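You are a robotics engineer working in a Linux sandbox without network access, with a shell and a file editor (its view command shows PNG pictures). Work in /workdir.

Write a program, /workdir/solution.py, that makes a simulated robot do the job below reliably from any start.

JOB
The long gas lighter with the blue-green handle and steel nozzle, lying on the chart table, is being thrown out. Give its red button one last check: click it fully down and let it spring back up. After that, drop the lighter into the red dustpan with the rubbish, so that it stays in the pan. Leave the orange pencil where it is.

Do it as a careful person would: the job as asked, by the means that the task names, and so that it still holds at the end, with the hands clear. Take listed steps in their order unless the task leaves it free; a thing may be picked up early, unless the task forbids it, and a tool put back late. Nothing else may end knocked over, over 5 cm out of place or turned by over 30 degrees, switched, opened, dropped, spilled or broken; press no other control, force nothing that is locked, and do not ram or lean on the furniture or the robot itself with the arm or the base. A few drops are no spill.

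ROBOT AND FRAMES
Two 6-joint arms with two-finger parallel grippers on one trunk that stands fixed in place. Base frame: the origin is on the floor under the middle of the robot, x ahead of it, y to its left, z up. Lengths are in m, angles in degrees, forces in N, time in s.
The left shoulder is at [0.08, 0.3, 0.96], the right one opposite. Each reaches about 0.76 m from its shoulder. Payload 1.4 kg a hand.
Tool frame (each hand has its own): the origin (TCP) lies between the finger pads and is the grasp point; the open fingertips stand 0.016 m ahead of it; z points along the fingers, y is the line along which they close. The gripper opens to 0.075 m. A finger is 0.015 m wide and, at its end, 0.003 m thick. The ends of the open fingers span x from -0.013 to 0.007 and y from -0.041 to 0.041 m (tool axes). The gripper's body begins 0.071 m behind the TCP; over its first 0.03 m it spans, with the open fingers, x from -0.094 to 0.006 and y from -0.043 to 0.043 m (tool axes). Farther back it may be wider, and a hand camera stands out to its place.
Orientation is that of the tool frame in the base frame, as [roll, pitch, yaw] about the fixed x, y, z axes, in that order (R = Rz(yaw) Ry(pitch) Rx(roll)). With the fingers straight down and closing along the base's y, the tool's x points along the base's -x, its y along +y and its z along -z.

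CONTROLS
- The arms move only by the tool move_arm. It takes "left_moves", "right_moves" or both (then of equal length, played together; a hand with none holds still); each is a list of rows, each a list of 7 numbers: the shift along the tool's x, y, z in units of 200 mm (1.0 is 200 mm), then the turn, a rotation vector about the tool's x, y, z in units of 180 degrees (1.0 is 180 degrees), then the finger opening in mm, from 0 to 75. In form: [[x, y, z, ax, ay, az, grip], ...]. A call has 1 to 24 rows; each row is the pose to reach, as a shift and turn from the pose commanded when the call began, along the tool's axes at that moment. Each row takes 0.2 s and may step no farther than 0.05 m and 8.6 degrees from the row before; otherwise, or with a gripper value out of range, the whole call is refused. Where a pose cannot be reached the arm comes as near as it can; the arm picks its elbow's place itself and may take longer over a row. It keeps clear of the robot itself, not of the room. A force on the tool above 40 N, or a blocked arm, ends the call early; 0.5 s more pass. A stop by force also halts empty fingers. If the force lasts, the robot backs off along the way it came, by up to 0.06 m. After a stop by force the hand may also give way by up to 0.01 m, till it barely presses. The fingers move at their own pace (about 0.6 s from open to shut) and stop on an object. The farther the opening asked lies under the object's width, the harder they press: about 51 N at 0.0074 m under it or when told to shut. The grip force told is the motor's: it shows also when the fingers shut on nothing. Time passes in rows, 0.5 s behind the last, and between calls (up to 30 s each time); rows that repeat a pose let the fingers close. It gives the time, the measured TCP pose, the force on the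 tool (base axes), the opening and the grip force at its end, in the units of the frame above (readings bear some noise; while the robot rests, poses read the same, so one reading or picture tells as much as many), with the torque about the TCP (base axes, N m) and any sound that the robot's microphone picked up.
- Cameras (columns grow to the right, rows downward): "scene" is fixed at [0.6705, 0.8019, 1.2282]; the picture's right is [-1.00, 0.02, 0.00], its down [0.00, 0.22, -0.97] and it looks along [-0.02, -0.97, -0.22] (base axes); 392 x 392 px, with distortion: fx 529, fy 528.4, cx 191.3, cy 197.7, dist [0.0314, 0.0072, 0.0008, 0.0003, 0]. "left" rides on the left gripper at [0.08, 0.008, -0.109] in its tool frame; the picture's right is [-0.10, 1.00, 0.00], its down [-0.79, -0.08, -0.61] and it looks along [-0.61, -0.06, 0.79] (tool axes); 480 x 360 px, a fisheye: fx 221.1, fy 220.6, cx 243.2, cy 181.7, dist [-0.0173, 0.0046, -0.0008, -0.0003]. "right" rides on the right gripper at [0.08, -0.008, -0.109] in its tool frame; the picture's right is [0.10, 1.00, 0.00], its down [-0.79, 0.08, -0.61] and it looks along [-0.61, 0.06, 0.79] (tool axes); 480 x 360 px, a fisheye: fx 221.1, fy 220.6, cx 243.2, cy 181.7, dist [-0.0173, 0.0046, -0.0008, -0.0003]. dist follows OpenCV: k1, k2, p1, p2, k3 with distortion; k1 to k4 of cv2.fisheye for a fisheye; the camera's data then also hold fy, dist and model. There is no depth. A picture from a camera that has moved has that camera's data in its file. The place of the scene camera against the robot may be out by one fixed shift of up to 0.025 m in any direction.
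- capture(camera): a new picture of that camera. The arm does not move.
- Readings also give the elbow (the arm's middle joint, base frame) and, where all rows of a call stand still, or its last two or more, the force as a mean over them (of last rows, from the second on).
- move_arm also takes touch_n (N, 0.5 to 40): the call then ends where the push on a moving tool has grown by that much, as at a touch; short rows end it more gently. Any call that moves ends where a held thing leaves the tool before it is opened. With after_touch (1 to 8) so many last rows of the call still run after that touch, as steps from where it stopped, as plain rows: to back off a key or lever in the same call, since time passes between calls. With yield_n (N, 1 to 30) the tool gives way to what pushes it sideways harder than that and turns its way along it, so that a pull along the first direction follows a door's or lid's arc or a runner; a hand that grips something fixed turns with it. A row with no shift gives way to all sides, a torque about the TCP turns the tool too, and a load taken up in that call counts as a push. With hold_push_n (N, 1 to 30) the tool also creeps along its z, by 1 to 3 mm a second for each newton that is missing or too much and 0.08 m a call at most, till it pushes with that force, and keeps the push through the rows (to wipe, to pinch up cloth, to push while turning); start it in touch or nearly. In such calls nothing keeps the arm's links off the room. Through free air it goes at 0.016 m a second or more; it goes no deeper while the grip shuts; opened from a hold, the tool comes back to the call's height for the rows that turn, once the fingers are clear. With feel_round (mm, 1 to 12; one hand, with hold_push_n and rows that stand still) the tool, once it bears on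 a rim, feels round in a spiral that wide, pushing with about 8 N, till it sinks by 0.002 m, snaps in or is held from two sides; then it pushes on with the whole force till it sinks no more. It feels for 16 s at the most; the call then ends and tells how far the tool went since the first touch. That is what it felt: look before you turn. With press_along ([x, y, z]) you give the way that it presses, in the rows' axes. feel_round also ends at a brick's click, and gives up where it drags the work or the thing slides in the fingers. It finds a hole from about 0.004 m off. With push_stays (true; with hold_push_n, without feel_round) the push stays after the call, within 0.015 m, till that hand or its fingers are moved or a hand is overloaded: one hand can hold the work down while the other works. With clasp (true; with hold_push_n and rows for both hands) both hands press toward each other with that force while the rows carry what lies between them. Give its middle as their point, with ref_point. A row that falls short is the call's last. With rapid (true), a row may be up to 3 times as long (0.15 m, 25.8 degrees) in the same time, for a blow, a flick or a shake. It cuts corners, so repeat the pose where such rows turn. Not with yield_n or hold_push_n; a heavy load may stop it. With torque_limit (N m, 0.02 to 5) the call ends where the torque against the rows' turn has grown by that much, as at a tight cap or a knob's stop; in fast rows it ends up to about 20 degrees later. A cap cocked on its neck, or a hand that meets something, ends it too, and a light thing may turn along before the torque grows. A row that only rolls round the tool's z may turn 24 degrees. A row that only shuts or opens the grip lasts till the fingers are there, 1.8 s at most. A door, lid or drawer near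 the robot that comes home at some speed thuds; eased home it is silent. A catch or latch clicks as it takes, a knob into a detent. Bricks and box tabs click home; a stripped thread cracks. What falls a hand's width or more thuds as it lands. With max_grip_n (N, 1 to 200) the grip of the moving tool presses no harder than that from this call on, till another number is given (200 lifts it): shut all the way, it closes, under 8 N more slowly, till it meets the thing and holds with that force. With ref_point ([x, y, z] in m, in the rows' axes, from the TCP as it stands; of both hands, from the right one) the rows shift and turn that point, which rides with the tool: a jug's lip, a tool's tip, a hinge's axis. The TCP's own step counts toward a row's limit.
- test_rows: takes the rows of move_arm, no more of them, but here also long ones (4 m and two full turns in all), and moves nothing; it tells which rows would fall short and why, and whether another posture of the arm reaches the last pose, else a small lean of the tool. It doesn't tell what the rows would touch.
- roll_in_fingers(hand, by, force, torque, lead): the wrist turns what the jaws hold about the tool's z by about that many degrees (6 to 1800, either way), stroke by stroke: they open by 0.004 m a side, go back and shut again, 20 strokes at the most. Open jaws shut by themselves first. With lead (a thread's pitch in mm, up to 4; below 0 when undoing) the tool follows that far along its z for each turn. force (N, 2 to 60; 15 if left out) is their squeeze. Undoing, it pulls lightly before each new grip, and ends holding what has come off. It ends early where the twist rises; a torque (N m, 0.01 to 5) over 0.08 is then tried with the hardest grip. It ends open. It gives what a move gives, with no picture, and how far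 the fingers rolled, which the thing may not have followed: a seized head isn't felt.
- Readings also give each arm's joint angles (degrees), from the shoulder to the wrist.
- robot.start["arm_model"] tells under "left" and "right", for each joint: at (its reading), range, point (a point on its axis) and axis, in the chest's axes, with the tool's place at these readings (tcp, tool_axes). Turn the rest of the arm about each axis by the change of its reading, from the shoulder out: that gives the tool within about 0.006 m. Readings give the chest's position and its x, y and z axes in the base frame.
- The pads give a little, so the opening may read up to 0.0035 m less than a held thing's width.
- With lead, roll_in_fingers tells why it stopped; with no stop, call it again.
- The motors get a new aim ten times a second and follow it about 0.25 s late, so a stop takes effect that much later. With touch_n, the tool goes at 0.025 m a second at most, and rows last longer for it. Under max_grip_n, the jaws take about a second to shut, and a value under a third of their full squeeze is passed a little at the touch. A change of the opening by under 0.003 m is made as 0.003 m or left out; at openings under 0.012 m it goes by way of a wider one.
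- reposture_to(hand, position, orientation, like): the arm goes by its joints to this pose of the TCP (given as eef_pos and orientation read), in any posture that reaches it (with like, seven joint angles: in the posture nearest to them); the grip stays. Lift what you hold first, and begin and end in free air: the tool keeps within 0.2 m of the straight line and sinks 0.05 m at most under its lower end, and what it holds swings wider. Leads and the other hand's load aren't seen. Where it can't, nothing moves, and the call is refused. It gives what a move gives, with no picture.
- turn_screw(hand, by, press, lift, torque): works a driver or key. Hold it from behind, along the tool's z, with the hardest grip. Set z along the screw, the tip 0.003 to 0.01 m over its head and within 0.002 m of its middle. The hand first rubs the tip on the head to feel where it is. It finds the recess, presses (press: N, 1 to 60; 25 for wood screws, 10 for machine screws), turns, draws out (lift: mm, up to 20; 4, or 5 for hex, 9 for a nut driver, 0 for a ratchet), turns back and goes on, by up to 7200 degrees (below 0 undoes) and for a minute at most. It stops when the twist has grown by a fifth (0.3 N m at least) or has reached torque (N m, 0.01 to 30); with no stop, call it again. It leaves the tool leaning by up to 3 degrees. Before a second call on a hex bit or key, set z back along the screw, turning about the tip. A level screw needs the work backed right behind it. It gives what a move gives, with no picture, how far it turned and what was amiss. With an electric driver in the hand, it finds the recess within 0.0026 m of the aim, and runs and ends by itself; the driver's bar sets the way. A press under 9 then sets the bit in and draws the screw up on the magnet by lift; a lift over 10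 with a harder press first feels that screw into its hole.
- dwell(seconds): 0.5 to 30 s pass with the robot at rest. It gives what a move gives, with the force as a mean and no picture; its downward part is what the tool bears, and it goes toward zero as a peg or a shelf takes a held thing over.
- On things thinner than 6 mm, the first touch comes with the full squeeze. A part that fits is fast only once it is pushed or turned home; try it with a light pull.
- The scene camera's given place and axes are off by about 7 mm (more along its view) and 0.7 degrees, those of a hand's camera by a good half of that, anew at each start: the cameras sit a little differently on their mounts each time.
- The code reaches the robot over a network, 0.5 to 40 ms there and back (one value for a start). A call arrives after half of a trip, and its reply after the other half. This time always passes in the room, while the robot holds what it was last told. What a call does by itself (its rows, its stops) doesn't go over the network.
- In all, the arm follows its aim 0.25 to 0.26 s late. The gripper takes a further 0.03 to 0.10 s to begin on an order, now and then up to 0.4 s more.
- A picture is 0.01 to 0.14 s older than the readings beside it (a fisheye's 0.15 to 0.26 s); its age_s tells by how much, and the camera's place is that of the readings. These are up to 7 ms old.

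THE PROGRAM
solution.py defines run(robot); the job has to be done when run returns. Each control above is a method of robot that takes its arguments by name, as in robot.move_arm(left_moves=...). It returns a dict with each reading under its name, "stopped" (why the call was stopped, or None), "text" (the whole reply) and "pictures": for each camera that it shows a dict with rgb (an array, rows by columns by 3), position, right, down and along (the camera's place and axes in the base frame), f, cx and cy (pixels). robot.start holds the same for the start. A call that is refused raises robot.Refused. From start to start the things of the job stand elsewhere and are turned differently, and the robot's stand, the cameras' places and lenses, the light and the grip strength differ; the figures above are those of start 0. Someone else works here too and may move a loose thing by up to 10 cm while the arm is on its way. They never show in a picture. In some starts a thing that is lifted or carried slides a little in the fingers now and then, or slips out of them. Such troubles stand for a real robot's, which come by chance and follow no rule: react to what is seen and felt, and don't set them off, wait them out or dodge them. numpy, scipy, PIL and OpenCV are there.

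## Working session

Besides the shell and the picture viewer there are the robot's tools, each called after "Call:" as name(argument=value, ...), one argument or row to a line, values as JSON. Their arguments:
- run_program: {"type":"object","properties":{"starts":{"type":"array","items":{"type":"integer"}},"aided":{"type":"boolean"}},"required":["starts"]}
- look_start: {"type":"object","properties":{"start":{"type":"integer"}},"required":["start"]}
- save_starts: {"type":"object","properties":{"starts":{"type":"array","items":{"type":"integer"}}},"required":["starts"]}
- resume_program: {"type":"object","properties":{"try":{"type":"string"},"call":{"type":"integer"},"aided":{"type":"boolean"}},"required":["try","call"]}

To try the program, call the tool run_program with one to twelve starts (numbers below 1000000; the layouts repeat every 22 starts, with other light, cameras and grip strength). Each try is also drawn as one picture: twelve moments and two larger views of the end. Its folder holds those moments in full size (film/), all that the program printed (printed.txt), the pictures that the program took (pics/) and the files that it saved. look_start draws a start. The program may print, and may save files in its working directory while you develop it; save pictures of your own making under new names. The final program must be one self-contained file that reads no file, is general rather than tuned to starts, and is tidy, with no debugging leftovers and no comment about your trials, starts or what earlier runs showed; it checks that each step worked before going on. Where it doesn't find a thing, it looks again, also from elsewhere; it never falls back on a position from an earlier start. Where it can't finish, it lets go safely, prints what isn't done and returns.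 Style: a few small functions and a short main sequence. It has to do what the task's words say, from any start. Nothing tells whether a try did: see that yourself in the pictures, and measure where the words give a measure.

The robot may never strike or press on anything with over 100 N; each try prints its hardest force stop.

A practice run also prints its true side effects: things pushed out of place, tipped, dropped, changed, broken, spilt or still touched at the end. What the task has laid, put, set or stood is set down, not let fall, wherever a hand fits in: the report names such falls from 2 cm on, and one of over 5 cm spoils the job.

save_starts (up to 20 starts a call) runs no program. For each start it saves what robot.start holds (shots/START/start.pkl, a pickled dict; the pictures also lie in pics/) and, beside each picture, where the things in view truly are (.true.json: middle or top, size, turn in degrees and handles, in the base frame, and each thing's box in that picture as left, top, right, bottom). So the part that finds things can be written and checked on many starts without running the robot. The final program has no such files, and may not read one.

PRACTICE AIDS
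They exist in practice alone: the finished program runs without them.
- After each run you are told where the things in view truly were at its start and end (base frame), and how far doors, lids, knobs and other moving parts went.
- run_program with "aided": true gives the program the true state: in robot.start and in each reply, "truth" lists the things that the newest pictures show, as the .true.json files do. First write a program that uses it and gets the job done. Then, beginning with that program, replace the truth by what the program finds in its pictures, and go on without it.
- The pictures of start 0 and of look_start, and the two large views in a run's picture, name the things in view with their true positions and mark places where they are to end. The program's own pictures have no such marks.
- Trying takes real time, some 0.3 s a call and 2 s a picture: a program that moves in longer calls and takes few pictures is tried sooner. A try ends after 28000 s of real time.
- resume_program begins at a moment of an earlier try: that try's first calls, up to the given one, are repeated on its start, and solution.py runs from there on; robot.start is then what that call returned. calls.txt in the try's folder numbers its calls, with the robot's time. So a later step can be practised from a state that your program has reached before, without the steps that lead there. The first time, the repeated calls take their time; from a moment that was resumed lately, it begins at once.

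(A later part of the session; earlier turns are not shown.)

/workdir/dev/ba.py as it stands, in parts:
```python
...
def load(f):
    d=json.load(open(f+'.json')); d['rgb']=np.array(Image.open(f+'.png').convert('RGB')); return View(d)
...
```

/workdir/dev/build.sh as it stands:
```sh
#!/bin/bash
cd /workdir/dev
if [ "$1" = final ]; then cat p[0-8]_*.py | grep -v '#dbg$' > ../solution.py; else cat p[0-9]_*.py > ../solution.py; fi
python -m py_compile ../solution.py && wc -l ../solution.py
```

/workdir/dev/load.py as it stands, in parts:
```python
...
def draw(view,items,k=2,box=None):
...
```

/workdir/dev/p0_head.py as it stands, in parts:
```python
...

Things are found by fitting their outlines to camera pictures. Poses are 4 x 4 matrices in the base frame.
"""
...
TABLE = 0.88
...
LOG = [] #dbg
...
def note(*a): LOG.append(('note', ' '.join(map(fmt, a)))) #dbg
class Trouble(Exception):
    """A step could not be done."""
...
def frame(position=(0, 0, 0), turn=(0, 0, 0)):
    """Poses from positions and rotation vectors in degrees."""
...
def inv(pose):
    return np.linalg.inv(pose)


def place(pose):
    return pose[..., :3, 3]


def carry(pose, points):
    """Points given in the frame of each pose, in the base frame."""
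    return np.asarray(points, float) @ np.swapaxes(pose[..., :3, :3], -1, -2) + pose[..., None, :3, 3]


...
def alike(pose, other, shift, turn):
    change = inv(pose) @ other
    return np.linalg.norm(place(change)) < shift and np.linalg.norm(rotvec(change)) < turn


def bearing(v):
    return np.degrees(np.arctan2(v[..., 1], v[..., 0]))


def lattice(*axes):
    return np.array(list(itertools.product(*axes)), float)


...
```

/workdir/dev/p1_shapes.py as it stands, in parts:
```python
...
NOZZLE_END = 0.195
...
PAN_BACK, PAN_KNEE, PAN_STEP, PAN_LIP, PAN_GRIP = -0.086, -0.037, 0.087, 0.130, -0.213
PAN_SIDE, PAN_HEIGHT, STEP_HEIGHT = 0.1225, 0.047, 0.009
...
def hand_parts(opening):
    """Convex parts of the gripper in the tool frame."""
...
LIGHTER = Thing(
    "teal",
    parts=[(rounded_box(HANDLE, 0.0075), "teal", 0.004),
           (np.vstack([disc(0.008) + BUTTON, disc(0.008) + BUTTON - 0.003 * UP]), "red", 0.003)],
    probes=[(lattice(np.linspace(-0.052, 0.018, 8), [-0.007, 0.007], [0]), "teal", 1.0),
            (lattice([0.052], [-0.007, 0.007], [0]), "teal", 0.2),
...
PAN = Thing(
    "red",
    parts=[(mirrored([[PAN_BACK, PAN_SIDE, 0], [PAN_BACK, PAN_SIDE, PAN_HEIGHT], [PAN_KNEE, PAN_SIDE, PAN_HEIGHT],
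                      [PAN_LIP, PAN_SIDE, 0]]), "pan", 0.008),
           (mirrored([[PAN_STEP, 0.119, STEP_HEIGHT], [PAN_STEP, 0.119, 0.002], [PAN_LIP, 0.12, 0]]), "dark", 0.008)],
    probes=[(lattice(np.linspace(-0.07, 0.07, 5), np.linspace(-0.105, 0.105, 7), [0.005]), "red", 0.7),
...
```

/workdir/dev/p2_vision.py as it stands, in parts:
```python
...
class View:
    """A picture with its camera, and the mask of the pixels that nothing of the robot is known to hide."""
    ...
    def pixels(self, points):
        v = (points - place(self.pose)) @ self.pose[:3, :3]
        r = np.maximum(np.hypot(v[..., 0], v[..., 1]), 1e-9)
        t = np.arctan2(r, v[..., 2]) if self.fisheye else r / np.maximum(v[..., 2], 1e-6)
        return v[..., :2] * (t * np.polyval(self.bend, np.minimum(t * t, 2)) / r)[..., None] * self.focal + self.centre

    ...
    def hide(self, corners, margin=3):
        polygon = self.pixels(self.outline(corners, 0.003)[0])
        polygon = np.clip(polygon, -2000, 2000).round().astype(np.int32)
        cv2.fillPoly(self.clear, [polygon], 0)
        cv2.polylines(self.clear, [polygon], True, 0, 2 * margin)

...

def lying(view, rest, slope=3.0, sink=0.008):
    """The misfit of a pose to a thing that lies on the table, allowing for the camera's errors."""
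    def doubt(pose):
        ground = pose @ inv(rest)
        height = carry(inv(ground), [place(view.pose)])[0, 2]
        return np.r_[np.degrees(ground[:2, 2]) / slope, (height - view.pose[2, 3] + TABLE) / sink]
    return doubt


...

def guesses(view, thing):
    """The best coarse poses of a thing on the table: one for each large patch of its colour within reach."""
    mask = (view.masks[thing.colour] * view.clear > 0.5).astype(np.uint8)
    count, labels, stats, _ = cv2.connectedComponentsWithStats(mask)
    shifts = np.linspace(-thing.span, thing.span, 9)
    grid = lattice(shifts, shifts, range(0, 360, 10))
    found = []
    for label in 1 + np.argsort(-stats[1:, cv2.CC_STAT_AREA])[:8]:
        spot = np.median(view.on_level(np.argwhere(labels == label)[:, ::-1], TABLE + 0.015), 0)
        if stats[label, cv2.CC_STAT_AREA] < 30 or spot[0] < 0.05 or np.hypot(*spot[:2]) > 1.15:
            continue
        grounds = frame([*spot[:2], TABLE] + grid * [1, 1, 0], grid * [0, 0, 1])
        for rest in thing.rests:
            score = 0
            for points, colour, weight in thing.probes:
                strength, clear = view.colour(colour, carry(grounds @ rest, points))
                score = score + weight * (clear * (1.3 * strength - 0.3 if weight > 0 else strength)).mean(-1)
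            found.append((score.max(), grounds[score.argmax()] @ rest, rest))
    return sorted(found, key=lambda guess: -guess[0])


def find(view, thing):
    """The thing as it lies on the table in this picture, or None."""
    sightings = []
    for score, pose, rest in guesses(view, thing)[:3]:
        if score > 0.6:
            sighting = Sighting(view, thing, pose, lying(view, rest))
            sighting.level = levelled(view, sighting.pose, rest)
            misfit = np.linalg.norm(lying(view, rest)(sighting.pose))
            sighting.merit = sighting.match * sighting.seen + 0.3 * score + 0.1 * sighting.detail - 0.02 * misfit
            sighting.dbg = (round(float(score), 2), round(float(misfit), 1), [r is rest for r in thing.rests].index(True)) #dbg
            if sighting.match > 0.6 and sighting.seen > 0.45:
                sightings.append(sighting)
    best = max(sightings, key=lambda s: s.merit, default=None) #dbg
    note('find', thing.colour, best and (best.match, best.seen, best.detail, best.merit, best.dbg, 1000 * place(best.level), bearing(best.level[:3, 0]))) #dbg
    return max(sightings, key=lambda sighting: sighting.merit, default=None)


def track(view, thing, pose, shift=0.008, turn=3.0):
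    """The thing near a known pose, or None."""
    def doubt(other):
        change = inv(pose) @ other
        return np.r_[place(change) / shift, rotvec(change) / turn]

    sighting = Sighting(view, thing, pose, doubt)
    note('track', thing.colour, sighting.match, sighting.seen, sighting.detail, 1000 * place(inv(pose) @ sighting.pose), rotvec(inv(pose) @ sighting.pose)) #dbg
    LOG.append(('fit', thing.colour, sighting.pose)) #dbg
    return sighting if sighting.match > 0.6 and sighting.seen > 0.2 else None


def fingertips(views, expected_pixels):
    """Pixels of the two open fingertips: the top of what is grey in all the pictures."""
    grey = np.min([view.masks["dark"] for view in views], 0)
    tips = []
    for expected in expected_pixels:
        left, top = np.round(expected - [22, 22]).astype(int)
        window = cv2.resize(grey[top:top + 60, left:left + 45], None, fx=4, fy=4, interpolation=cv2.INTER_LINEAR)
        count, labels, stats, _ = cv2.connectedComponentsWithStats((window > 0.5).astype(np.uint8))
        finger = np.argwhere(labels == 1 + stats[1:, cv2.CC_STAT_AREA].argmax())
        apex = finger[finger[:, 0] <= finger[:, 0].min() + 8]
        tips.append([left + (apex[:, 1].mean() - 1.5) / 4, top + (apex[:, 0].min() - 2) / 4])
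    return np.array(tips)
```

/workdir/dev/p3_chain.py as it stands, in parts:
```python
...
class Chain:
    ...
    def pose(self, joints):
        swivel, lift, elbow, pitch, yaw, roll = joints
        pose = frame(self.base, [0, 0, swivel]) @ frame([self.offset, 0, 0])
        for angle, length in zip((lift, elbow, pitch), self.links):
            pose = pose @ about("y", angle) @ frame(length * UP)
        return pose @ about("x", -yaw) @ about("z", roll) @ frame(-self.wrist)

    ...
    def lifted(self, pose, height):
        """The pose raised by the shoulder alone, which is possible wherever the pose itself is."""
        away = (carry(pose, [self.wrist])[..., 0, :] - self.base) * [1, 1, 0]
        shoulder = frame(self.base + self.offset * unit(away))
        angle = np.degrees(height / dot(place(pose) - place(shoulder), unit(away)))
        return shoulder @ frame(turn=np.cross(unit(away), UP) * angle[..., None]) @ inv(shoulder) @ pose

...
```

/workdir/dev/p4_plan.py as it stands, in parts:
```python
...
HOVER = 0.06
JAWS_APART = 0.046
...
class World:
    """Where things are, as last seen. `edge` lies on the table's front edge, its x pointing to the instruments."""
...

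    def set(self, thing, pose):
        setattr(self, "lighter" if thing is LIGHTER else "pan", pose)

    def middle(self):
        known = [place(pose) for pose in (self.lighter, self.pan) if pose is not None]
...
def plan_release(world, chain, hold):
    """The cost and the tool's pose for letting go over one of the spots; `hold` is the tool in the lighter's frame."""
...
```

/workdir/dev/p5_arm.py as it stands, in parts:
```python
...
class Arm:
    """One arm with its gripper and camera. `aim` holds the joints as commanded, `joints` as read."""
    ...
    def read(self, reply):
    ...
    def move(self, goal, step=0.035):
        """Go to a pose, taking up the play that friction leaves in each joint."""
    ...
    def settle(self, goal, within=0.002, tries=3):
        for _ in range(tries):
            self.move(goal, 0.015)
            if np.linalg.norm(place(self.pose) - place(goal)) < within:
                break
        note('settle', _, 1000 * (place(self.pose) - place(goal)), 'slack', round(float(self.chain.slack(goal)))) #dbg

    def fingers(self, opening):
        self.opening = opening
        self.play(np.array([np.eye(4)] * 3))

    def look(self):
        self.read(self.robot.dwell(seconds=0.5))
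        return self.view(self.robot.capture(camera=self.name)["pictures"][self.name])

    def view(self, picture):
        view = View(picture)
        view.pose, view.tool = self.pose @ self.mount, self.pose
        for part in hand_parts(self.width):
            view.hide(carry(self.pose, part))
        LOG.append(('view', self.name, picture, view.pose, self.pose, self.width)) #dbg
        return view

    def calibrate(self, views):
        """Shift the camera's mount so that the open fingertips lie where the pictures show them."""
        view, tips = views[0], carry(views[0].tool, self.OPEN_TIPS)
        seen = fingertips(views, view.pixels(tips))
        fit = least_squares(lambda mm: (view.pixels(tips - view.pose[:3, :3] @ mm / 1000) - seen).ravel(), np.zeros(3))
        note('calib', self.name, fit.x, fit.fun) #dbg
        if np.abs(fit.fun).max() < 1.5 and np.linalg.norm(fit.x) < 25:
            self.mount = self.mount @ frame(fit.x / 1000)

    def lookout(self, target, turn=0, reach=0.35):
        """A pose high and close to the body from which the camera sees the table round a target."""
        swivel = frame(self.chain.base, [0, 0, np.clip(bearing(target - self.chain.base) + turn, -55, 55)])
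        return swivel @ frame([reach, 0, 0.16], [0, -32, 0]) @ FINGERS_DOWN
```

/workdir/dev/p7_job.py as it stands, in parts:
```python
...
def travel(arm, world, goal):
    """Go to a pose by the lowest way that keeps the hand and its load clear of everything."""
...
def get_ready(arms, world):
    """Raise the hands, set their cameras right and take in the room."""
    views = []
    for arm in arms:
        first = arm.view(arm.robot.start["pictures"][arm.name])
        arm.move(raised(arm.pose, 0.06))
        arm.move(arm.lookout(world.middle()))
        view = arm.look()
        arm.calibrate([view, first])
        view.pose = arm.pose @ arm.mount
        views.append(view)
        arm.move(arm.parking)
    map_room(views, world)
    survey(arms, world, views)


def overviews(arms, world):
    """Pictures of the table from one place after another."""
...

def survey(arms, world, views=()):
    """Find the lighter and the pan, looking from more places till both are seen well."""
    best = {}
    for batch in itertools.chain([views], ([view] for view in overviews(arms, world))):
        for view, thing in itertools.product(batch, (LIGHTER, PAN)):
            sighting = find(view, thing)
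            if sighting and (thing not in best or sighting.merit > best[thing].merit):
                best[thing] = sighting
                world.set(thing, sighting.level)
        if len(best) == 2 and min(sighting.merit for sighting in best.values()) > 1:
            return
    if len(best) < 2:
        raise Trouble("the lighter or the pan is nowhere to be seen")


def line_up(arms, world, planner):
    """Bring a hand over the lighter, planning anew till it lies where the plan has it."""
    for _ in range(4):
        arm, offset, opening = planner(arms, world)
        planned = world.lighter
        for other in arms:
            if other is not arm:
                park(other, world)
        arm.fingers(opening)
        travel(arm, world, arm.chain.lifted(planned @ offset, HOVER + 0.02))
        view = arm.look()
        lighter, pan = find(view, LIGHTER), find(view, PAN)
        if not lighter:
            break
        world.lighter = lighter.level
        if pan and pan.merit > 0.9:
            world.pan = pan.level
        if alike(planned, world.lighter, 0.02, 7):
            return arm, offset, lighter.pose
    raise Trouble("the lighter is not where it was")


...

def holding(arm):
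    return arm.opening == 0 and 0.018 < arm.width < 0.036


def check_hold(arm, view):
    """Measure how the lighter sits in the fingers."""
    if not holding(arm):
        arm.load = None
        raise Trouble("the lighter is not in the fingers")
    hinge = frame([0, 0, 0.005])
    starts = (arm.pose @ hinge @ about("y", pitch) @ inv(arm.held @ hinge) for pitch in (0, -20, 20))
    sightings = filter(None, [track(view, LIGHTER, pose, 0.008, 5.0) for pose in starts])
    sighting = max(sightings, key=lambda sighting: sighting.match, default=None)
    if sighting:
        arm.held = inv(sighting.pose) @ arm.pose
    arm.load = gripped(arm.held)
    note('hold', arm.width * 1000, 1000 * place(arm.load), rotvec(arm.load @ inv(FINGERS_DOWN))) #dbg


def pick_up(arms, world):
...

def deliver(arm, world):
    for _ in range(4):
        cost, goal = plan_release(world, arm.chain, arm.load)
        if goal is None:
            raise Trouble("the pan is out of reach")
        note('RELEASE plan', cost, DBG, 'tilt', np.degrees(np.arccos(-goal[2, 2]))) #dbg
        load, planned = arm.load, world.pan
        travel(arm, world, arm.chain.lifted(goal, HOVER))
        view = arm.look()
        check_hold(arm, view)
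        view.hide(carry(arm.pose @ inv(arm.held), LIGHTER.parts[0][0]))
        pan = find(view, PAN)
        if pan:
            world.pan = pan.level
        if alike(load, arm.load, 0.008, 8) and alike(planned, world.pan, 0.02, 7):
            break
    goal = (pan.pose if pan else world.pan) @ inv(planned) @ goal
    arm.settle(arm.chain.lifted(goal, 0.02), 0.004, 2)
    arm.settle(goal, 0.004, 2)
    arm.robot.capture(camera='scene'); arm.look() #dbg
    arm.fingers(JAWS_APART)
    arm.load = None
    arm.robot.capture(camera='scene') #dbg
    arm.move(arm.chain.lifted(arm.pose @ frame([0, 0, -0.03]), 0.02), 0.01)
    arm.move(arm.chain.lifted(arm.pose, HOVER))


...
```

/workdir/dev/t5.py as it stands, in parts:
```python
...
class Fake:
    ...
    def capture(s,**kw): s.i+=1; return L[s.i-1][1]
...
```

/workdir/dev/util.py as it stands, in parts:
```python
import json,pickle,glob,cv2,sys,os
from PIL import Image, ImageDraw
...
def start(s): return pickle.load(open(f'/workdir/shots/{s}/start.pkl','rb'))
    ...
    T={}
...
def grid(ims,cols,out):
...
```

```bash
cd /workdir && cat runs/007_start0/notes.txt | cut -c1-200
```

```text
calib left [3.7 0.8 3.1] [ 0.   0.2 -0.  -0.2]
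calib right [-6.4 -0.9  3.7] [-0.1  1.5  0.2 -1.6]
find teal (0.94 1.00 1.00 1.47 (1.47 0.30 0) [492.3 153.6 892. ] -83.59)
find red (0.95 0.94 0.97 1.37 (1.30 1.00 0) [702.2  26.7 880. ] 169.39)
find teal (0.88 1.00 1.00 1.35 (1.25 0.30 0) [480.1 181.7 892. ] -80.61)
find red (0.92 0.96 0.92 1.33 (1.21 0.40 0) [693.2  59.7 880. ] 173.61)
PRESS plan left 0.21 tilt 8.48 yaw -0.63
travel left 1 0.07 [-26.6  35.6  38.6  87.4  -1.8  57.2]
find teal (0.95 0.88 1.00 1.34 (1.42 1.60 0) [492.3 163.4 892. ] -84.09)
find red (0.91 0.89 0.76 1.22 (1.24 1.60 0) [699.6  34.3 880. ] 170.02)
settle 1 [ 0.1  0.5 -1.9] slack 17
track teal 0.95 0.95 1.00 [-3.  -1.1  2.4] [-0.8 -1.6  0.2]
tip 0.04 [43.6  3.9 49.1] want [37.1  1.  19.3]
settle 2 [-0.7  0.6 -1.8] slack 17
track teal 0.96 0.87 0.74 [-1.5 -0.2  2.5] [-0.9  0.8 -0.2]
tip 0.02 [39.2  1.3 31.6] want [37.1  1.  19.3]
settle 2 [ 1.8  0.3 -0.3] slack 15
track teal 0.96 0.83 0.58 [-0.9 -0.5 -0.4] [0.5 0.1 0.1]
CONTACT [1.3 1.9 3.9] [0.4 1.3 3.5] [-2.8  0.5  2.7]
bear 7.00 [-0.1 -0.8 10.8] [494.5 126.7 923.1]
bear 14.00 [ 2.5 -1.9 18.6] [494.5 127.  920.1]
bear 21.00 [-5.4 -0.2 23.5] [493.2 127.5 916.4]
bear 28.00 [-0.7 -0.8 30.6] [492.4 127.3 911.1]
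bear 30.40 [-0.4 -1.1 34.1] [492.  127.4 910.2]
track teal 0.97 0.81 0.53 [ -3.3  -3.8 -14.1] [-1.3  1.   0.2]
GRASP plan left 3.84 ((0.80 -10.00 50.00 15.00) 11.38 6.10)
travel left 1 0.04 [-27.   37.9  41.8  88.7  11.3  56.7]
find teal (0.91 0.85 0.74 1.23 (1.32 1.10 0) [484.4 166.5 892. ] -83.75)
find red (0.87 0.62 0.49 0.83 (0.87 1.00 0) [699.5  39.2 880. ] 170.27)
settle 2 [-1.5  0.5 -2.8] slack 17
track teal 0.98 1.00 1.00 [-1.2 -0.5 -0.8] [-2.5 -1.2 -0.2]
tip 0.04 [ 7.8  3.9 34. ] want [ 2.6  1.1 -4.3]
settle 1 [ 0.8  0.4 -0.6] slack 14
track teal 0.88 1.00 1.00 [-3.   0.8  0.4] [-0.5 -0.   0.4]
tip 0.01 [6.9 2.4 6.8] want [ 2.6  1.1 -4.3]
settle 2 [ 0.3 -0.3  0.2] slack 13
before grip [ 6.4 -0.6 11.4] [ 6.1 -0.8 11.3] [ 8.5 -3.5  1.6]
track teal 0.93 0.62 0.89 [-0.2 -0.   2. ] [ 5.2  1.1 -0.6]
track teal 0.85 0.61 0.84 [-1.7 -0.7  3.8] [ 3.1 16.7  0.7]
track teal 0.90 0.62 0.89 [ 1.5 -0.   0.8] [  3.8 -16.3  -2.8]
hold 27.40 [6.4 0.  9.6] [0.  7.9 0. ]
RELEASE plan 3.30 (0.80 -10.00 50.00 15.00) tilt 49.39
travel left 3 0.02 [-15.5  55.2  31.6  44.2 -25.5 107.7]
track teal 0.77 0.58 0.53 [ 0.4  0.3 -0.5] [ 0.9 -0.5  0.3]
track teal 0.58 0.58 0.53 [-2.9 -0.2  0.9] [-0.2  6.9  2.4]
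track teal 0.59 0.62 0.68 [1.1 0.1 2.1] [  2.2 -10.6   0.1]
hold 27.40 [ 6.1  0.  10. ] [0.  8.3 0. ]
find red None
settle 0 [ 1.3 -0.8  1.8] slack 10
settle 1 [ 5.4 -3.2  7.1] slack 10
travel left 1 0.05 [-20.6   4.4  56.2  87.4   0.   -0. ]
find teal (0.84 1.00 0.53 1.32 (1.47 0.70 0) [754.8  26.1 892. ] -141.60)
find red (0.92 0.90 0.90 1.21 (1.07 1.50 0) [701.9  27.5 880. ] 169.09)
RESULT 49.49 [-52.2  -8.6  12. ] 49.31
```

View /workdir/runs/007_start0/film.png

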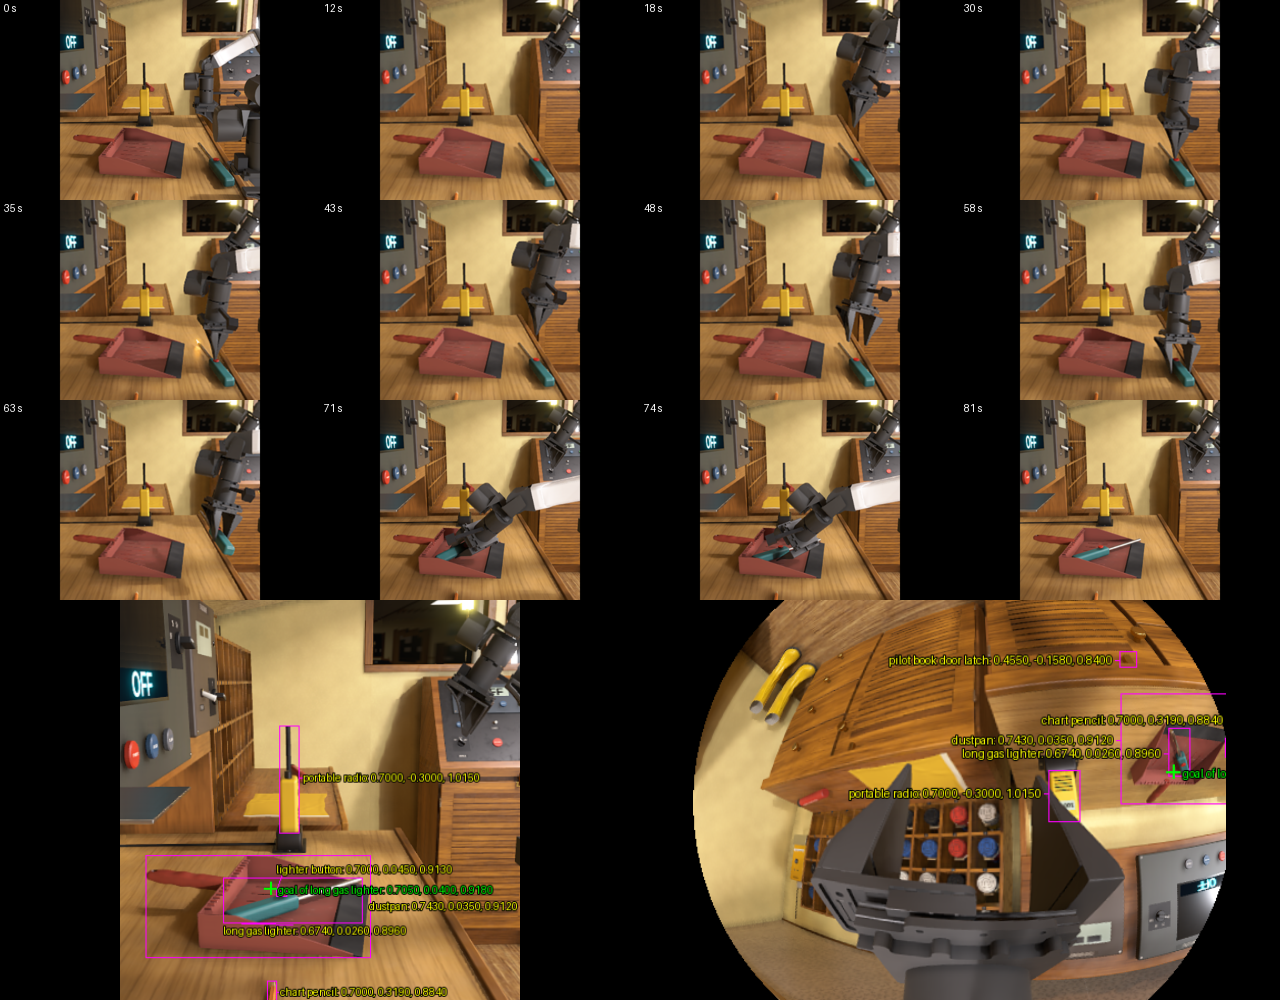

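```bash
cd /workdir/dev && cat > lv.py <<'EOF'
# usage: lv.py run idx,idx,...  -> /tmp/z.png with refitted outlines
exec(open('load.py').read())
def views_of(run):
    out=[]
    for e in pickle.load(open(glob.glob(f'/workdir/runs/{run}*/log.pkl')[0],'rb')):
        if e[0]=='view':
            v=View(e[2]); v.pose,v.tool,v.width,v.name,v.fits,v.picture=e[3],e[4],e[5],e[1],[],e[2]
            for part in hand_parts(v.width): v.hide(carry(v.tool,part))
            out.append(v)
        if e[0]=='fit': out[-1].fits.append((LIGHTER if e[1]=='teal' else PAN,e[2]))
    return out
if __name__=='__main__':
    V=views_of(sys.argv[1]); print(len(V))
    ims=[]
    for i in eval('['+sys.argv[2]+']'):
        v=V[i]; items=v.fits[:1]
        if not items or len(sys.argv)>4:
            items=[(t,s.pose) for t in (LIGHTER,PAN) for s in [find(v,t)] if s]
        ims.append(draw(v,items,2)[:600,40:920])
    grid(ims,int(sys.argv[3]),'/tmp/z.png')
EOF
python lv.py 007 3,-4,-3,-1 2
```

```text
16
```

View /tmp/z.png

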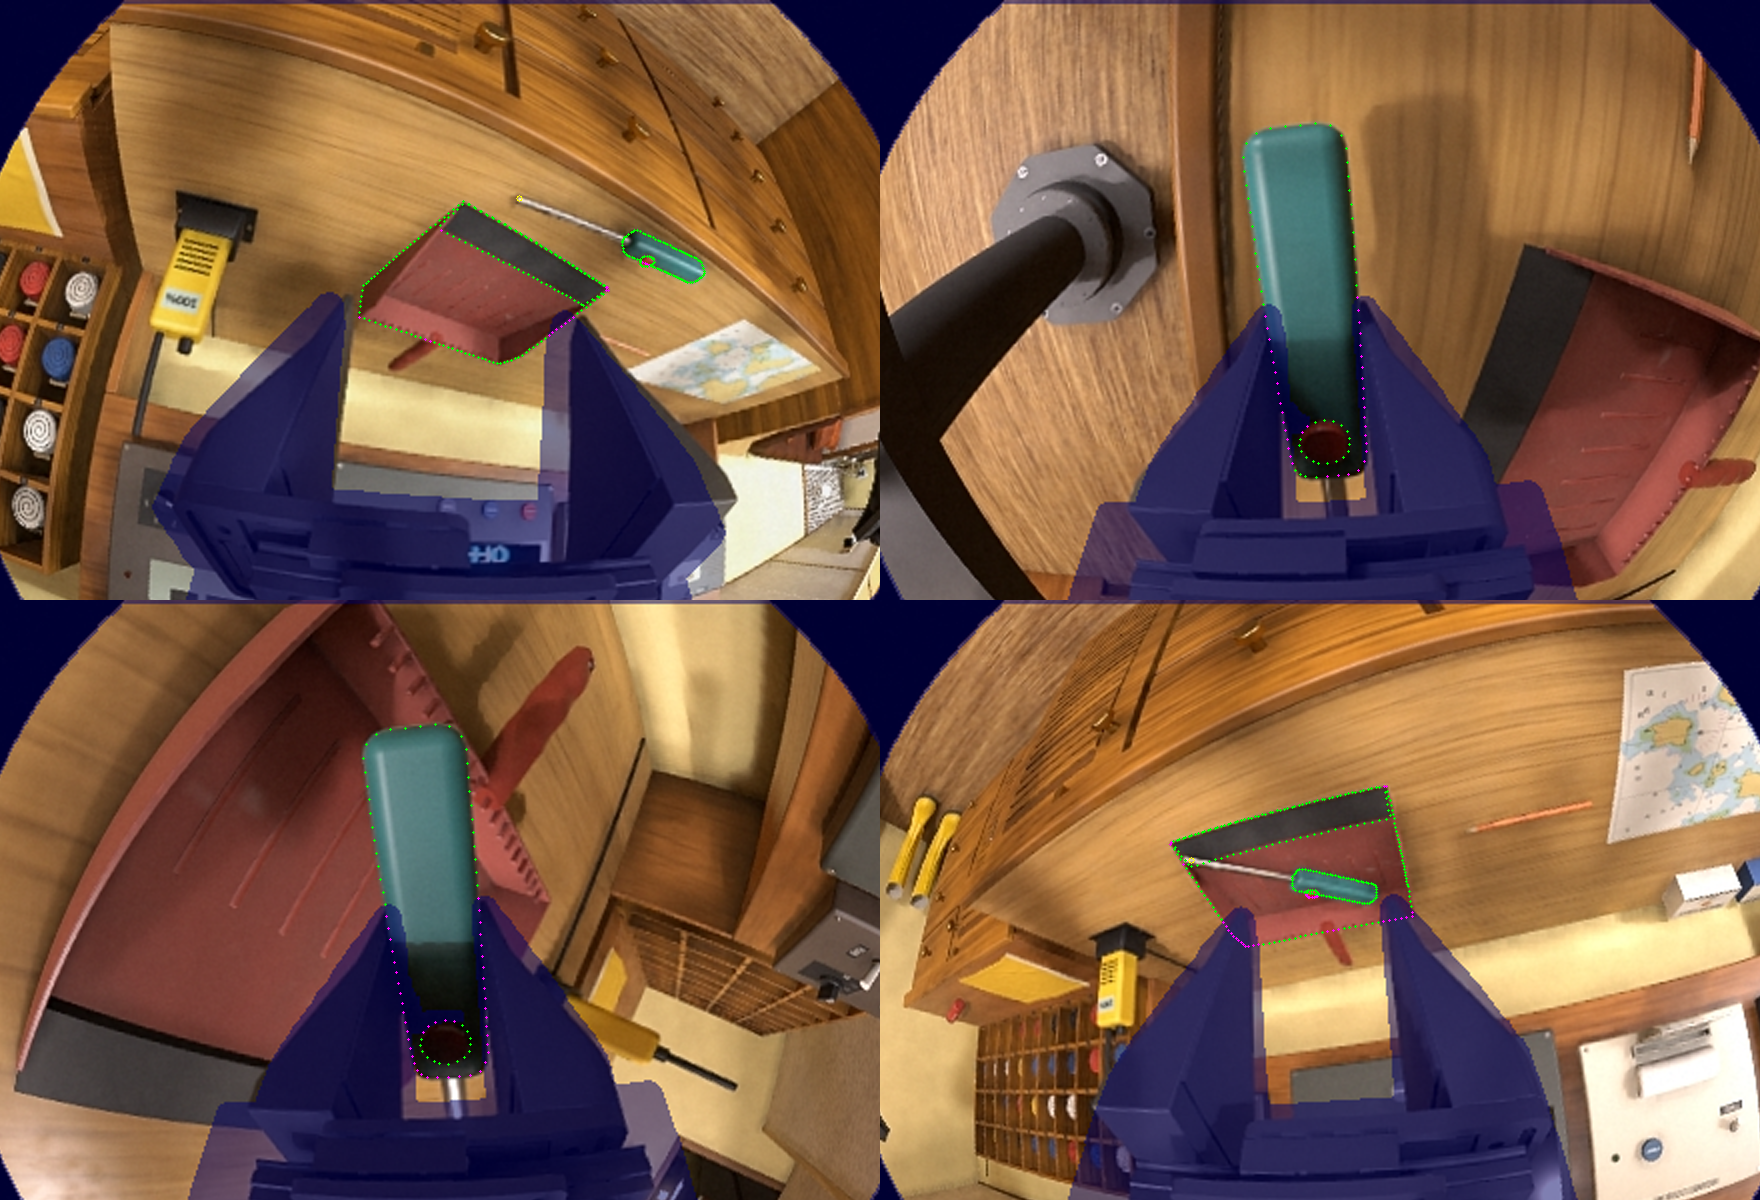

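```bash
cd /workdir/dev && cat > t13.py <<'EOF'
exec(open('lv.py').read().split("if __name__")[0])
V=views_of('007'); ims=[]
def show(vs,tips,exp):
    for v in vs:
        im=cv2.resize(np.vstack([v.rgb[135:185,165:325].astype(np.uint8),np.repeat((v.masks['dark'][135:185,165:325,None]*255).astype(np.uint8),3,2)]),None,fx=5,fy=5,interpolation=cv2.INTER_CUBIC)
        for t in tips: cv2.circle(im,tuple(((t-[165,135]+.5)*5).round().astype(int).tolist()),2,(0,255,0),-1)
        ims.append(im)
for vs in ([V[1],V[0]],[V[3],V[2]]):
    exp=vs[0].pixels(carry(vs[0].tool,Arm.OPEN_TIPS)); t=fingertips(vs,exp); print(exp,t); show(vs,t,exp)
grid(ims,2,'/tmp/z.png')
class R: pass
res=[]
for s in range(40):
    r=R(); r.start=start(s)
    for h in ('left','right'):
        a=Arm(r,h); v=a.view(r.start['pictures'][h]); LOG.clear()
        try: a.calibrate([v]); res.append(LOG[-1][1][6:])
        except Exception as e: res.append('fail')
print(' | '.join(x.split('] [')[-1].split()[1] if x!='fail' else x for x in res))
EOF
python t13.py
```

```text
[[185.6839 160.6944]
 [301.8321 150.717 ]] [[179.3482 159.    ]
 [297.6911 149.    ]]
[[185.1376 149.2143]
 [302.0851 158.8881]] [[193.3605 148.    ]
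 [312.4471 161.5   ]]
0.4 | 0.1 | -0.2 | -0.5 | -0.1 | 0.5 | -1. | 0.2 | -0.1 | 0.5 | 0.5 | -0.4 | 0.4 | -0.5 | -0.2 | 0.2 | -0. | 0.2 | 0.6 | 0.2 | -0.5 | -0.2 | 0. | 0.2 | -0.2 | 0.1 | 0.1 | -0.6 | 0.2 | -0.2 | 0.3 | 0.2 | 0.1 | -0. | -0.4 | 0.4 | 0.1 | -0.3 | 0.6 | 0.1 | -0.5 | 0.3 | -0.6 | 0.2 | -0.1 | 0.5 | -0.4 | 0.3 | -0.7 | 0.6 | -0.8 | 1.3 | 0. | -0.6 | 0.3 | -0.6 | 0.5 | 0.2 | 0.2 | 0.5 | 0.1 | -0.2 | 1. | -0.2 | -0.4 | -0.3 | -0.4 | 0.3 | 0.3 | 0.5 | 0. | 0.3 | 0.3 | -0.2 | -0.2 | -0.4 | -0.3 | 0.4 | -0.3 | 0.5
```

View /tmp/z.png

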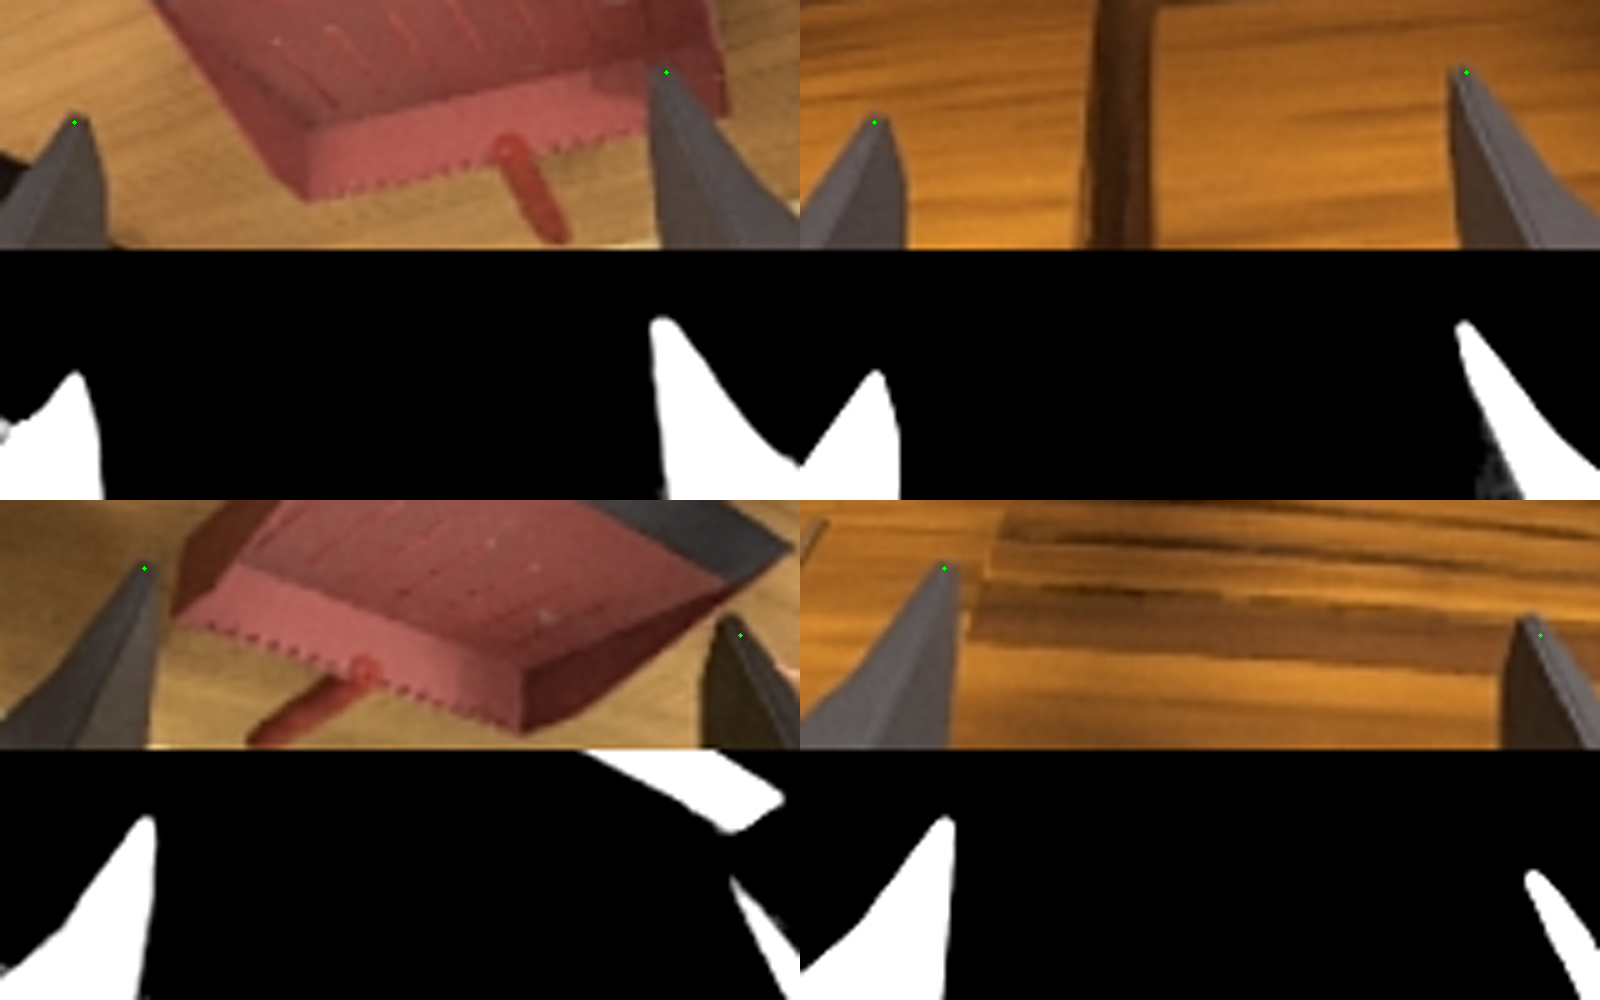

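```bash
cd /workdir/dev && python - <<'EOF'
s=open('p2_vision.py').read()
a=s.index('def fingertips')
s=s[:a]+'''def fingertips(views, expected_pixels):
    """Pixels of the two open fingertips: the top of what is colourless in all the pictures."""
    chroma = np.mean([np.ptp(view.rgb, axis=-1) for view in views], 0)
    tips = []
    for expected in expected_pixels:
        left, top = np.round(expected - [22, 22]).astype(int)
        window = cv2.resize(cv2.GaussianBlur(chroma[top:top + 60, left:left + 45], (0, 0), 0.6), None, fx=4, fy=4)
        level = np.percentile(window, [8, 60]) @ [0.55, 0.45]
        _, labels, stats, _ = cv2.connectedComponentsWithStats((window < level).astype(np.uint8))
        finger = np.argwhere(labels == 1 + stats[1:, cv2.CC_STAT_AREA].argmax())
        apex = finger[finger[:, 0] <= finger[:, 0].min() + 8]
        tips.append([left + (apex[:, 1].mean() - 1.5) / 4, top + (apex[:, 0].min() - 2) / 4])
    return np.array(tips)


'''
open('p2_vision.py','w').write(s)
EOF
cat > t13.py <<'EOF'
exec(open('lv.py').read().split("if __name__")[0])
V=views_of('007'); ims=[]
def show(v,tips):
    for t in tips:
        o=np.round(t).astype(int)-[12,12]
        im=cv2.resize(v.rgb[o[1]:o[1]+25,o[0]:o[0]+25].astype(np.uint8),None,fx=4,fy=4,interpolation=cv2.INTER_CUBIC)
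        cv2.circle(im,tuple(((t-o+.5)*4).round().astype(int).tolist()),1,(0,255,0),-1); ims.append(im)
for vs in ([V[1],V[0]],[V[3],V[2]]):
    exp=vs[0].pixels(carry(vs[0].tool,Arm.OPEN_TIPS)); t=fingertips(vs,exp); print(t.ravel()); show(vs[0],t)
class R: pass
res=[]
for s in range(40):
    r=R(); r.start=start(s)
    for h in ('left','right'):
        a=Arm(r,h); v=a.view(r.start['pictures'][h]); m=a.mount
        tips=carry(v.tool,a.OPEN_TIPS); seen=fingertips([v],v.pixels(tips))
        if s<32: show(v,seen)
        fit = least_squares(lambda mm: (v.pixels(tips - v.pose[:3, :3] @ mm / 1000) - seen).ravel(), np.zeros(3))
        res.append([*fit.x,fit.fun[1],*(m[:3,:3]@fit.x)])
res=np.array(res); ok=np.abs(res[:,3])<1; print(ok.sum(),res[ok].mean(0),np.median(res,0),res[ok].std(0)); print(res[~ok].round(1), np.where(~ok))
grid(ims,12,'/tmp/z.png')
EOF
python t13.py
```

```text
[179.7183 157.75   297.3288 148.    ]
[193.5015 147.25   310.8267 157.75  ]
66 [ 0.0153 -0.3375 -0.0303 -0.0585  0.2712 -0.0348  0.1825] [-0.9228  0.4376 -0.9326  0.0751  1.1025 -0.9606 -0.555 ] [2.836  2.7152 4.6003 0.3884 3.3666 2.7681 4.1938]
[[-10.8  10.6 -19.6  10.7   4.7 -10.4 -22. ]
 [ -8.1  11.4 -24.   11.3   6.5  -7.5 -26. ]
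 [ -4.1   8.1 -13.7  13.1   2.3  -3.8 -15.8]
 [ -5.3  10.7 -29.2  13.3   9.9  -4.3 -29.6]
 [ -7.   12.4 -28.5  10.5   8.3  -6.2 -30.1]
 [ -7.6  12.6 -37.5  11.8  13.7  -6.3 -37.3]
 [ -7.1  13.4 -36.3  10.4  12.3  -6.  -36.9]
 [ -9.9  10.2 -22.8  12.2   6.8  -9.2 -24.3]
 [ -8.6   0.4  -1.4  -1.1   1.3  -8.5  -1.3]
 [ -5.4  -0.7  -0.7  -1.    0.4  -5.4  -0.1]
 [ -2.3  12.7 -22.1   8.7   3.7  -1.9 -25.2]
 [ -9.2  13.4 -31.6   9.7   9.6  -8.2 -33.2]
 [ -1.6   9.8 -25.8  13.7   8.2  -0.8 -26.4]
 [ -5.9  14.3 -35.4   9.9  10.9  -4.8 -36.7]] (array([ 8, 16, 18, 26, 28, 38, 40, 42, 48, 51, 52, 60, 62, 70]),)
```

View /tmp/z.png

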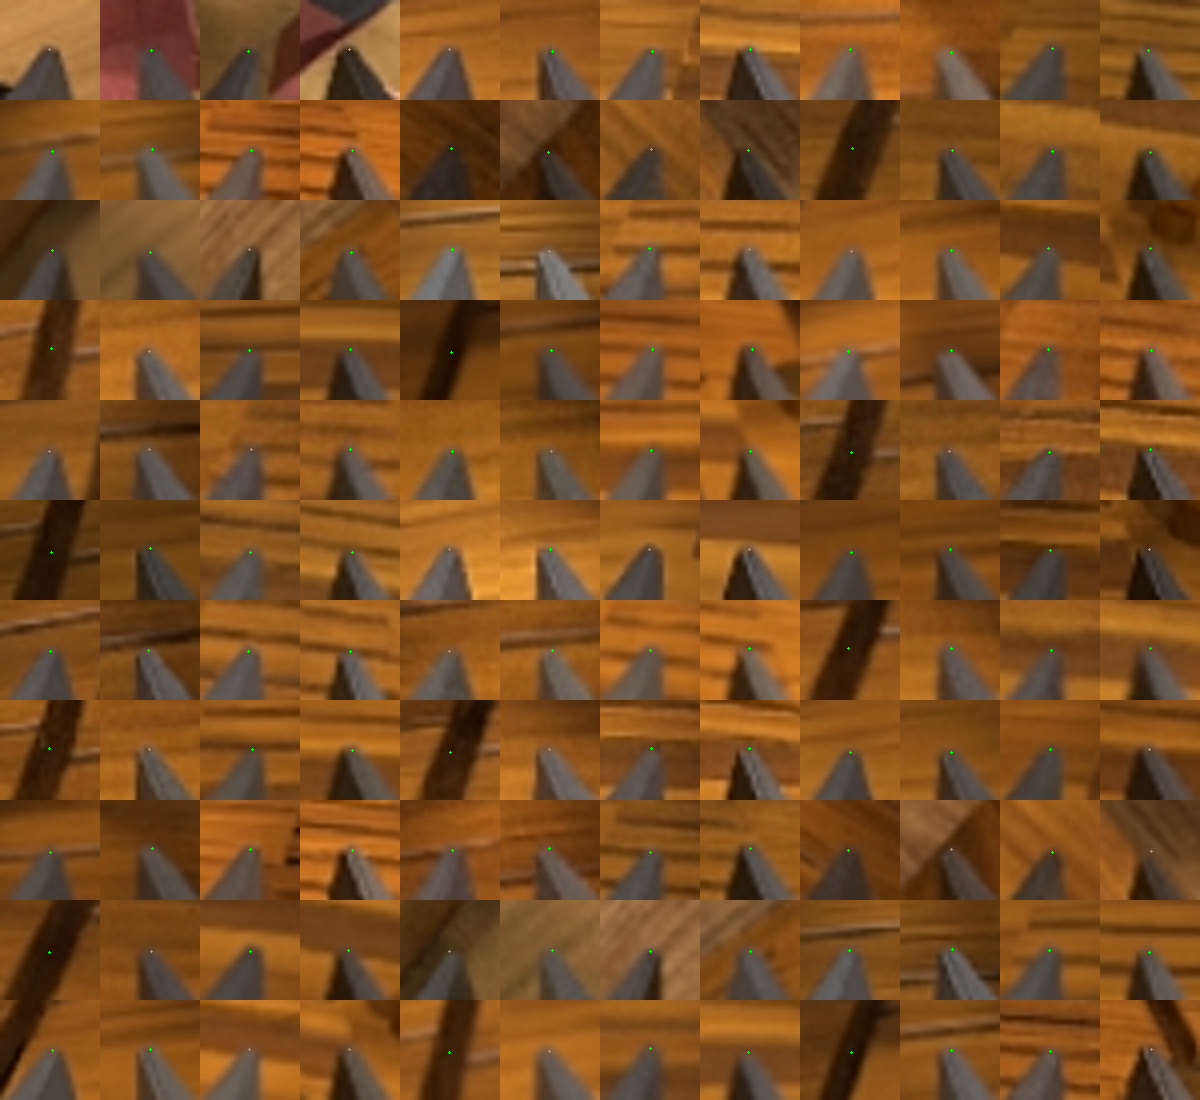

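```bash
cd /workdir/dev && python - <<'EOF'
s=open('p2_vision.py').read()
s=s.replace("chroma = np.mean([np.ptp","chroma = np.max([np.ptp")
a=s.index('def lying('); b=s.index('def guesses')
s=s[:a]+'''def lying(view, rest, pan):
    """The misfit of a pose to a thing that lies level with the pan, or else with the table as the camera has it."""
    def doubt(pose):
        ground = pose @ inv(rest)
        if pan:
            ground = inv(pan.pose) @ ground
            return np.r_[np.degrees(ground[:2, 2]) / 2, (ground[2, 3] - 0.001) / 0.003]
        height = carry(inv(ground), [place(view.pose)])[0, 2]
        return np.r_[np.degrees(ground[:2, 2]) / 3, (height - view.pose[2, 3] + TABLE) / 0.008]
    return doubt


def levelled(pose, rest):
    return frame([*pose[:2, 3], TABLE], [0, 0, bearing(pose[:3, 0])]) @ rest


'''+s[b:]
s=s.replace("def find(view, thing):","def find(view, thing, pan=None):").replace("lying(view, rest))","lying(view, rest, pan))").replace("lying(view, rest)(","lying(view, rest, pan)(").replace("levelled(view, sighting.pose, rest)","levelled(sighting.pose, rest)")
s=s.replace('''def track(''','''def find_both(view):
    pan = find(view, PAN)
    return find(view, LIGHTER, pan if pan and pan.merit > 1 else None), pan


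def track(''')
open('p2_vision.py','w').write(s)

s=open('p5_arm.py').read()
a=s.index('        seen = fingertips'); b=s.index('    def lookout')
s=s[:a]+'''        for some in [views] + [[one] for one in views]:
            seen = fingertips(some, view.pixels(tips))
            fit = least_squares(lambda mm: (view.pixels(tips - view.pose[:3, :3] @ mm / 1000) - seen).ravel(), np.zeros(3))
            note('calib', self.name, fit.x, fit.fun) #dbg
            if np.abs(fit.fun).max() < 1.4 and np.linalg.norm(fit.x) < 22:
                self.mount = self.mount @ frame(fit.x / 1000)
                return

'''+s[b:]
s=s.replace('''    def look(self):''','''    def holding(self):
        return self.opening == 0 and 0.018 < self.width < 0.036

    def look(self):''')
s=s.replace('''        LOG.append(('view\'''','''        if self.load is not None and self.holding():
            view.hide(carry(self.pose @ inv(self.load), LIGHTER.parts[0][0]))
        LOG.append(('view\'''') if False else s
open('p5_arm.py','w').write(s)

s=open('p4_plan.py').read()
s=s.replace('''    def set(self, thing, pose):
        setattr(self, "lighter" if thing is LIGHTER else "pan", pose)

''','')
open('p4_plan.py','w').write(s)

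s=open('p7_job.py').read()
a=s.index('def survey('); b=s.index('def line_up')
s=s[:a]+'''def survey(arms, world, views=()):
    """Find the lighter and the pan, looking from more places till one picture shows both well."""
    carried = any(arm.holding() for arm in arms)
    merits = {"pan": 0, "lighter": 2 * carried}
    for batch in itertools.chain([views], ([view] for view in overviews(arms, world))):
        for view in batch:
            lighter, pan = (None, find(view, PAN)) if carried else find_both(view)
            together = 0.3 * bool(lighter and pan and min(lighter.merit, pan.merit) > 1)
            for name, sighting in (("lighter", lighter), ("pan", pan)):
                if sighting and sighting.merit + together > merits[name]:
                    merits[name] = sighting.merit + together
                    setattr(world, name, sighting.level)
        if min(merits.values()) > 1:
            return
    if min(merits.values()) == 0:
        raise Trouble(f"the {min(merits, key=merits.get)} is nowhere to be seen")


'''+s[b:]
s=s.replace('''        view = arm.look()
        lighter, pan = find(view, LIGHTER), find(view, PAN)
''','''        lighter, pan = find_both(arm.look())
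''')
s=s.replace('''def holding(arm):
    return arm.opening == 0 and 0.018 < arm.width < 0.036


''','').replace("if not holding(arm):","if not arm.holding():")
a=s.index('def deliver')
s=s[:a]+'''def look_past_load(arm, pan):
    """Check the hold, and find the pan near the given pose."""
    view = arm.look()
    check_hold(arm, view)
    view.hide(carry(arm.pose @ inv(arm.held), LIGHTER.parts[0][0]))
    return track(view, PAN, pan, 0.015, 3.0)


def deliver(arm, world):
    for _ in range(4):
        cost, goal = plan_release(world, arm.chain, arm.load)
        if goal is None:
            raise Trouble("the pan is out of reach")
        note('RELEASE plan', cost, DBG, 'tilt', np.degrees(np.arccos(-goal[2, 2]))) #dbg
        load, planned = arm.load, world.pan
        travel(arm, world, arm.chain.lifted(goal, HOVER))
        pan = look_past_load(arm, planned)
        if not pan:
            raise Trouble("the pan has moved")
        world.pan = levelled(pan.pose, frame())
        if alike(load, arm.load, 0.008, 8) and alike(planned, world.pan, 0.02, 7):
            break
    goal = pan.pose @ inv(planned) @ goal
    arm.settle(arm.chain.lifted(goal, 0.02), 0.004, 2)
    arm.settle(goal, 0.004, 2)
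    arm.robot.capture(camera='scene'); look_past_load(arm, pan.pose) #dbg
    arm.fingers(JAWS_APART)
    arm.load = None
    arm.robot.capture(camera='scene') #dbg
    arm.move(arm.chain.lifted(arm.pose @ frame([0, 0, -0.03]), 0.02), 0.01)
    arm.move(arm.chain.lifted(arm.pose, HOVER))


def in_pan(world):
    """Whether the handle lies on the pan's floor and the nozzle is not far out."""
    points = carry(inv(world.pan) @ world.lighter, lattice([-0.045, 0.068, NOZZLE_END], [0], [0]))
    note('RESULT', 1000 * points[:, :2].ravel()) #dbg
    outside = np.max([PAN_BACK - points[:, 0], points[:, 0] - [PAN_LIP, PAN_STEP, PAN_LIP], np.abs(points[:, 1]) - PAN_SIDE], 0)
    return (outside < [0, 0, 0.04]).all()


def throw_out(arms, world):
    holder = next((arm for arm in arms if arm.holding()), None)
    if holder or not in_pan(world):
        deliver(holder or pick_up(arms, world), world)
        survey(arms, world)
    if not in_pan(world):
        raise Trouble("the lighter does not lie in the pan")


def attempt(step, arms, world, tries):
    """Do a step; after any trouble, take a new look at the table and start the step again."""
    for left in reversed(range(tries)):
        try:
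            return step(arms, world)
        except Trouble as trouble:
            note('TROUBLE', trouble) #dbg
            if not left:
                raise
        for arm in arms:
            back_off(arm)
        survey(arms, world)


def back_off(arm):
    """Bring a hand up out of whatever it was doing, open unless it holds the lighter."""
    if not arm.holding():
        arm.load = None
    if arm.pose[2, 3] < TABLE + 0.08:
        arm.move(arm.chain.lifted(arm.pose, HOVER), 0.015)
    if not arm.holding() and arm.opening < JAWS_APART:
        arm.fingers(JAWS_APART)


def run(robot):
    arms, world = [Arm(robot, name) for name in ("left", "right")], World()
    get_ready(arms, world)
    attempt(click, arms, world, 5)
    attempt(throw_out, arms, world, 8)
'''
open('p7_job.py','w').write(s)
EOF
./build.sh
```

```text
1058 ../solution.py
```

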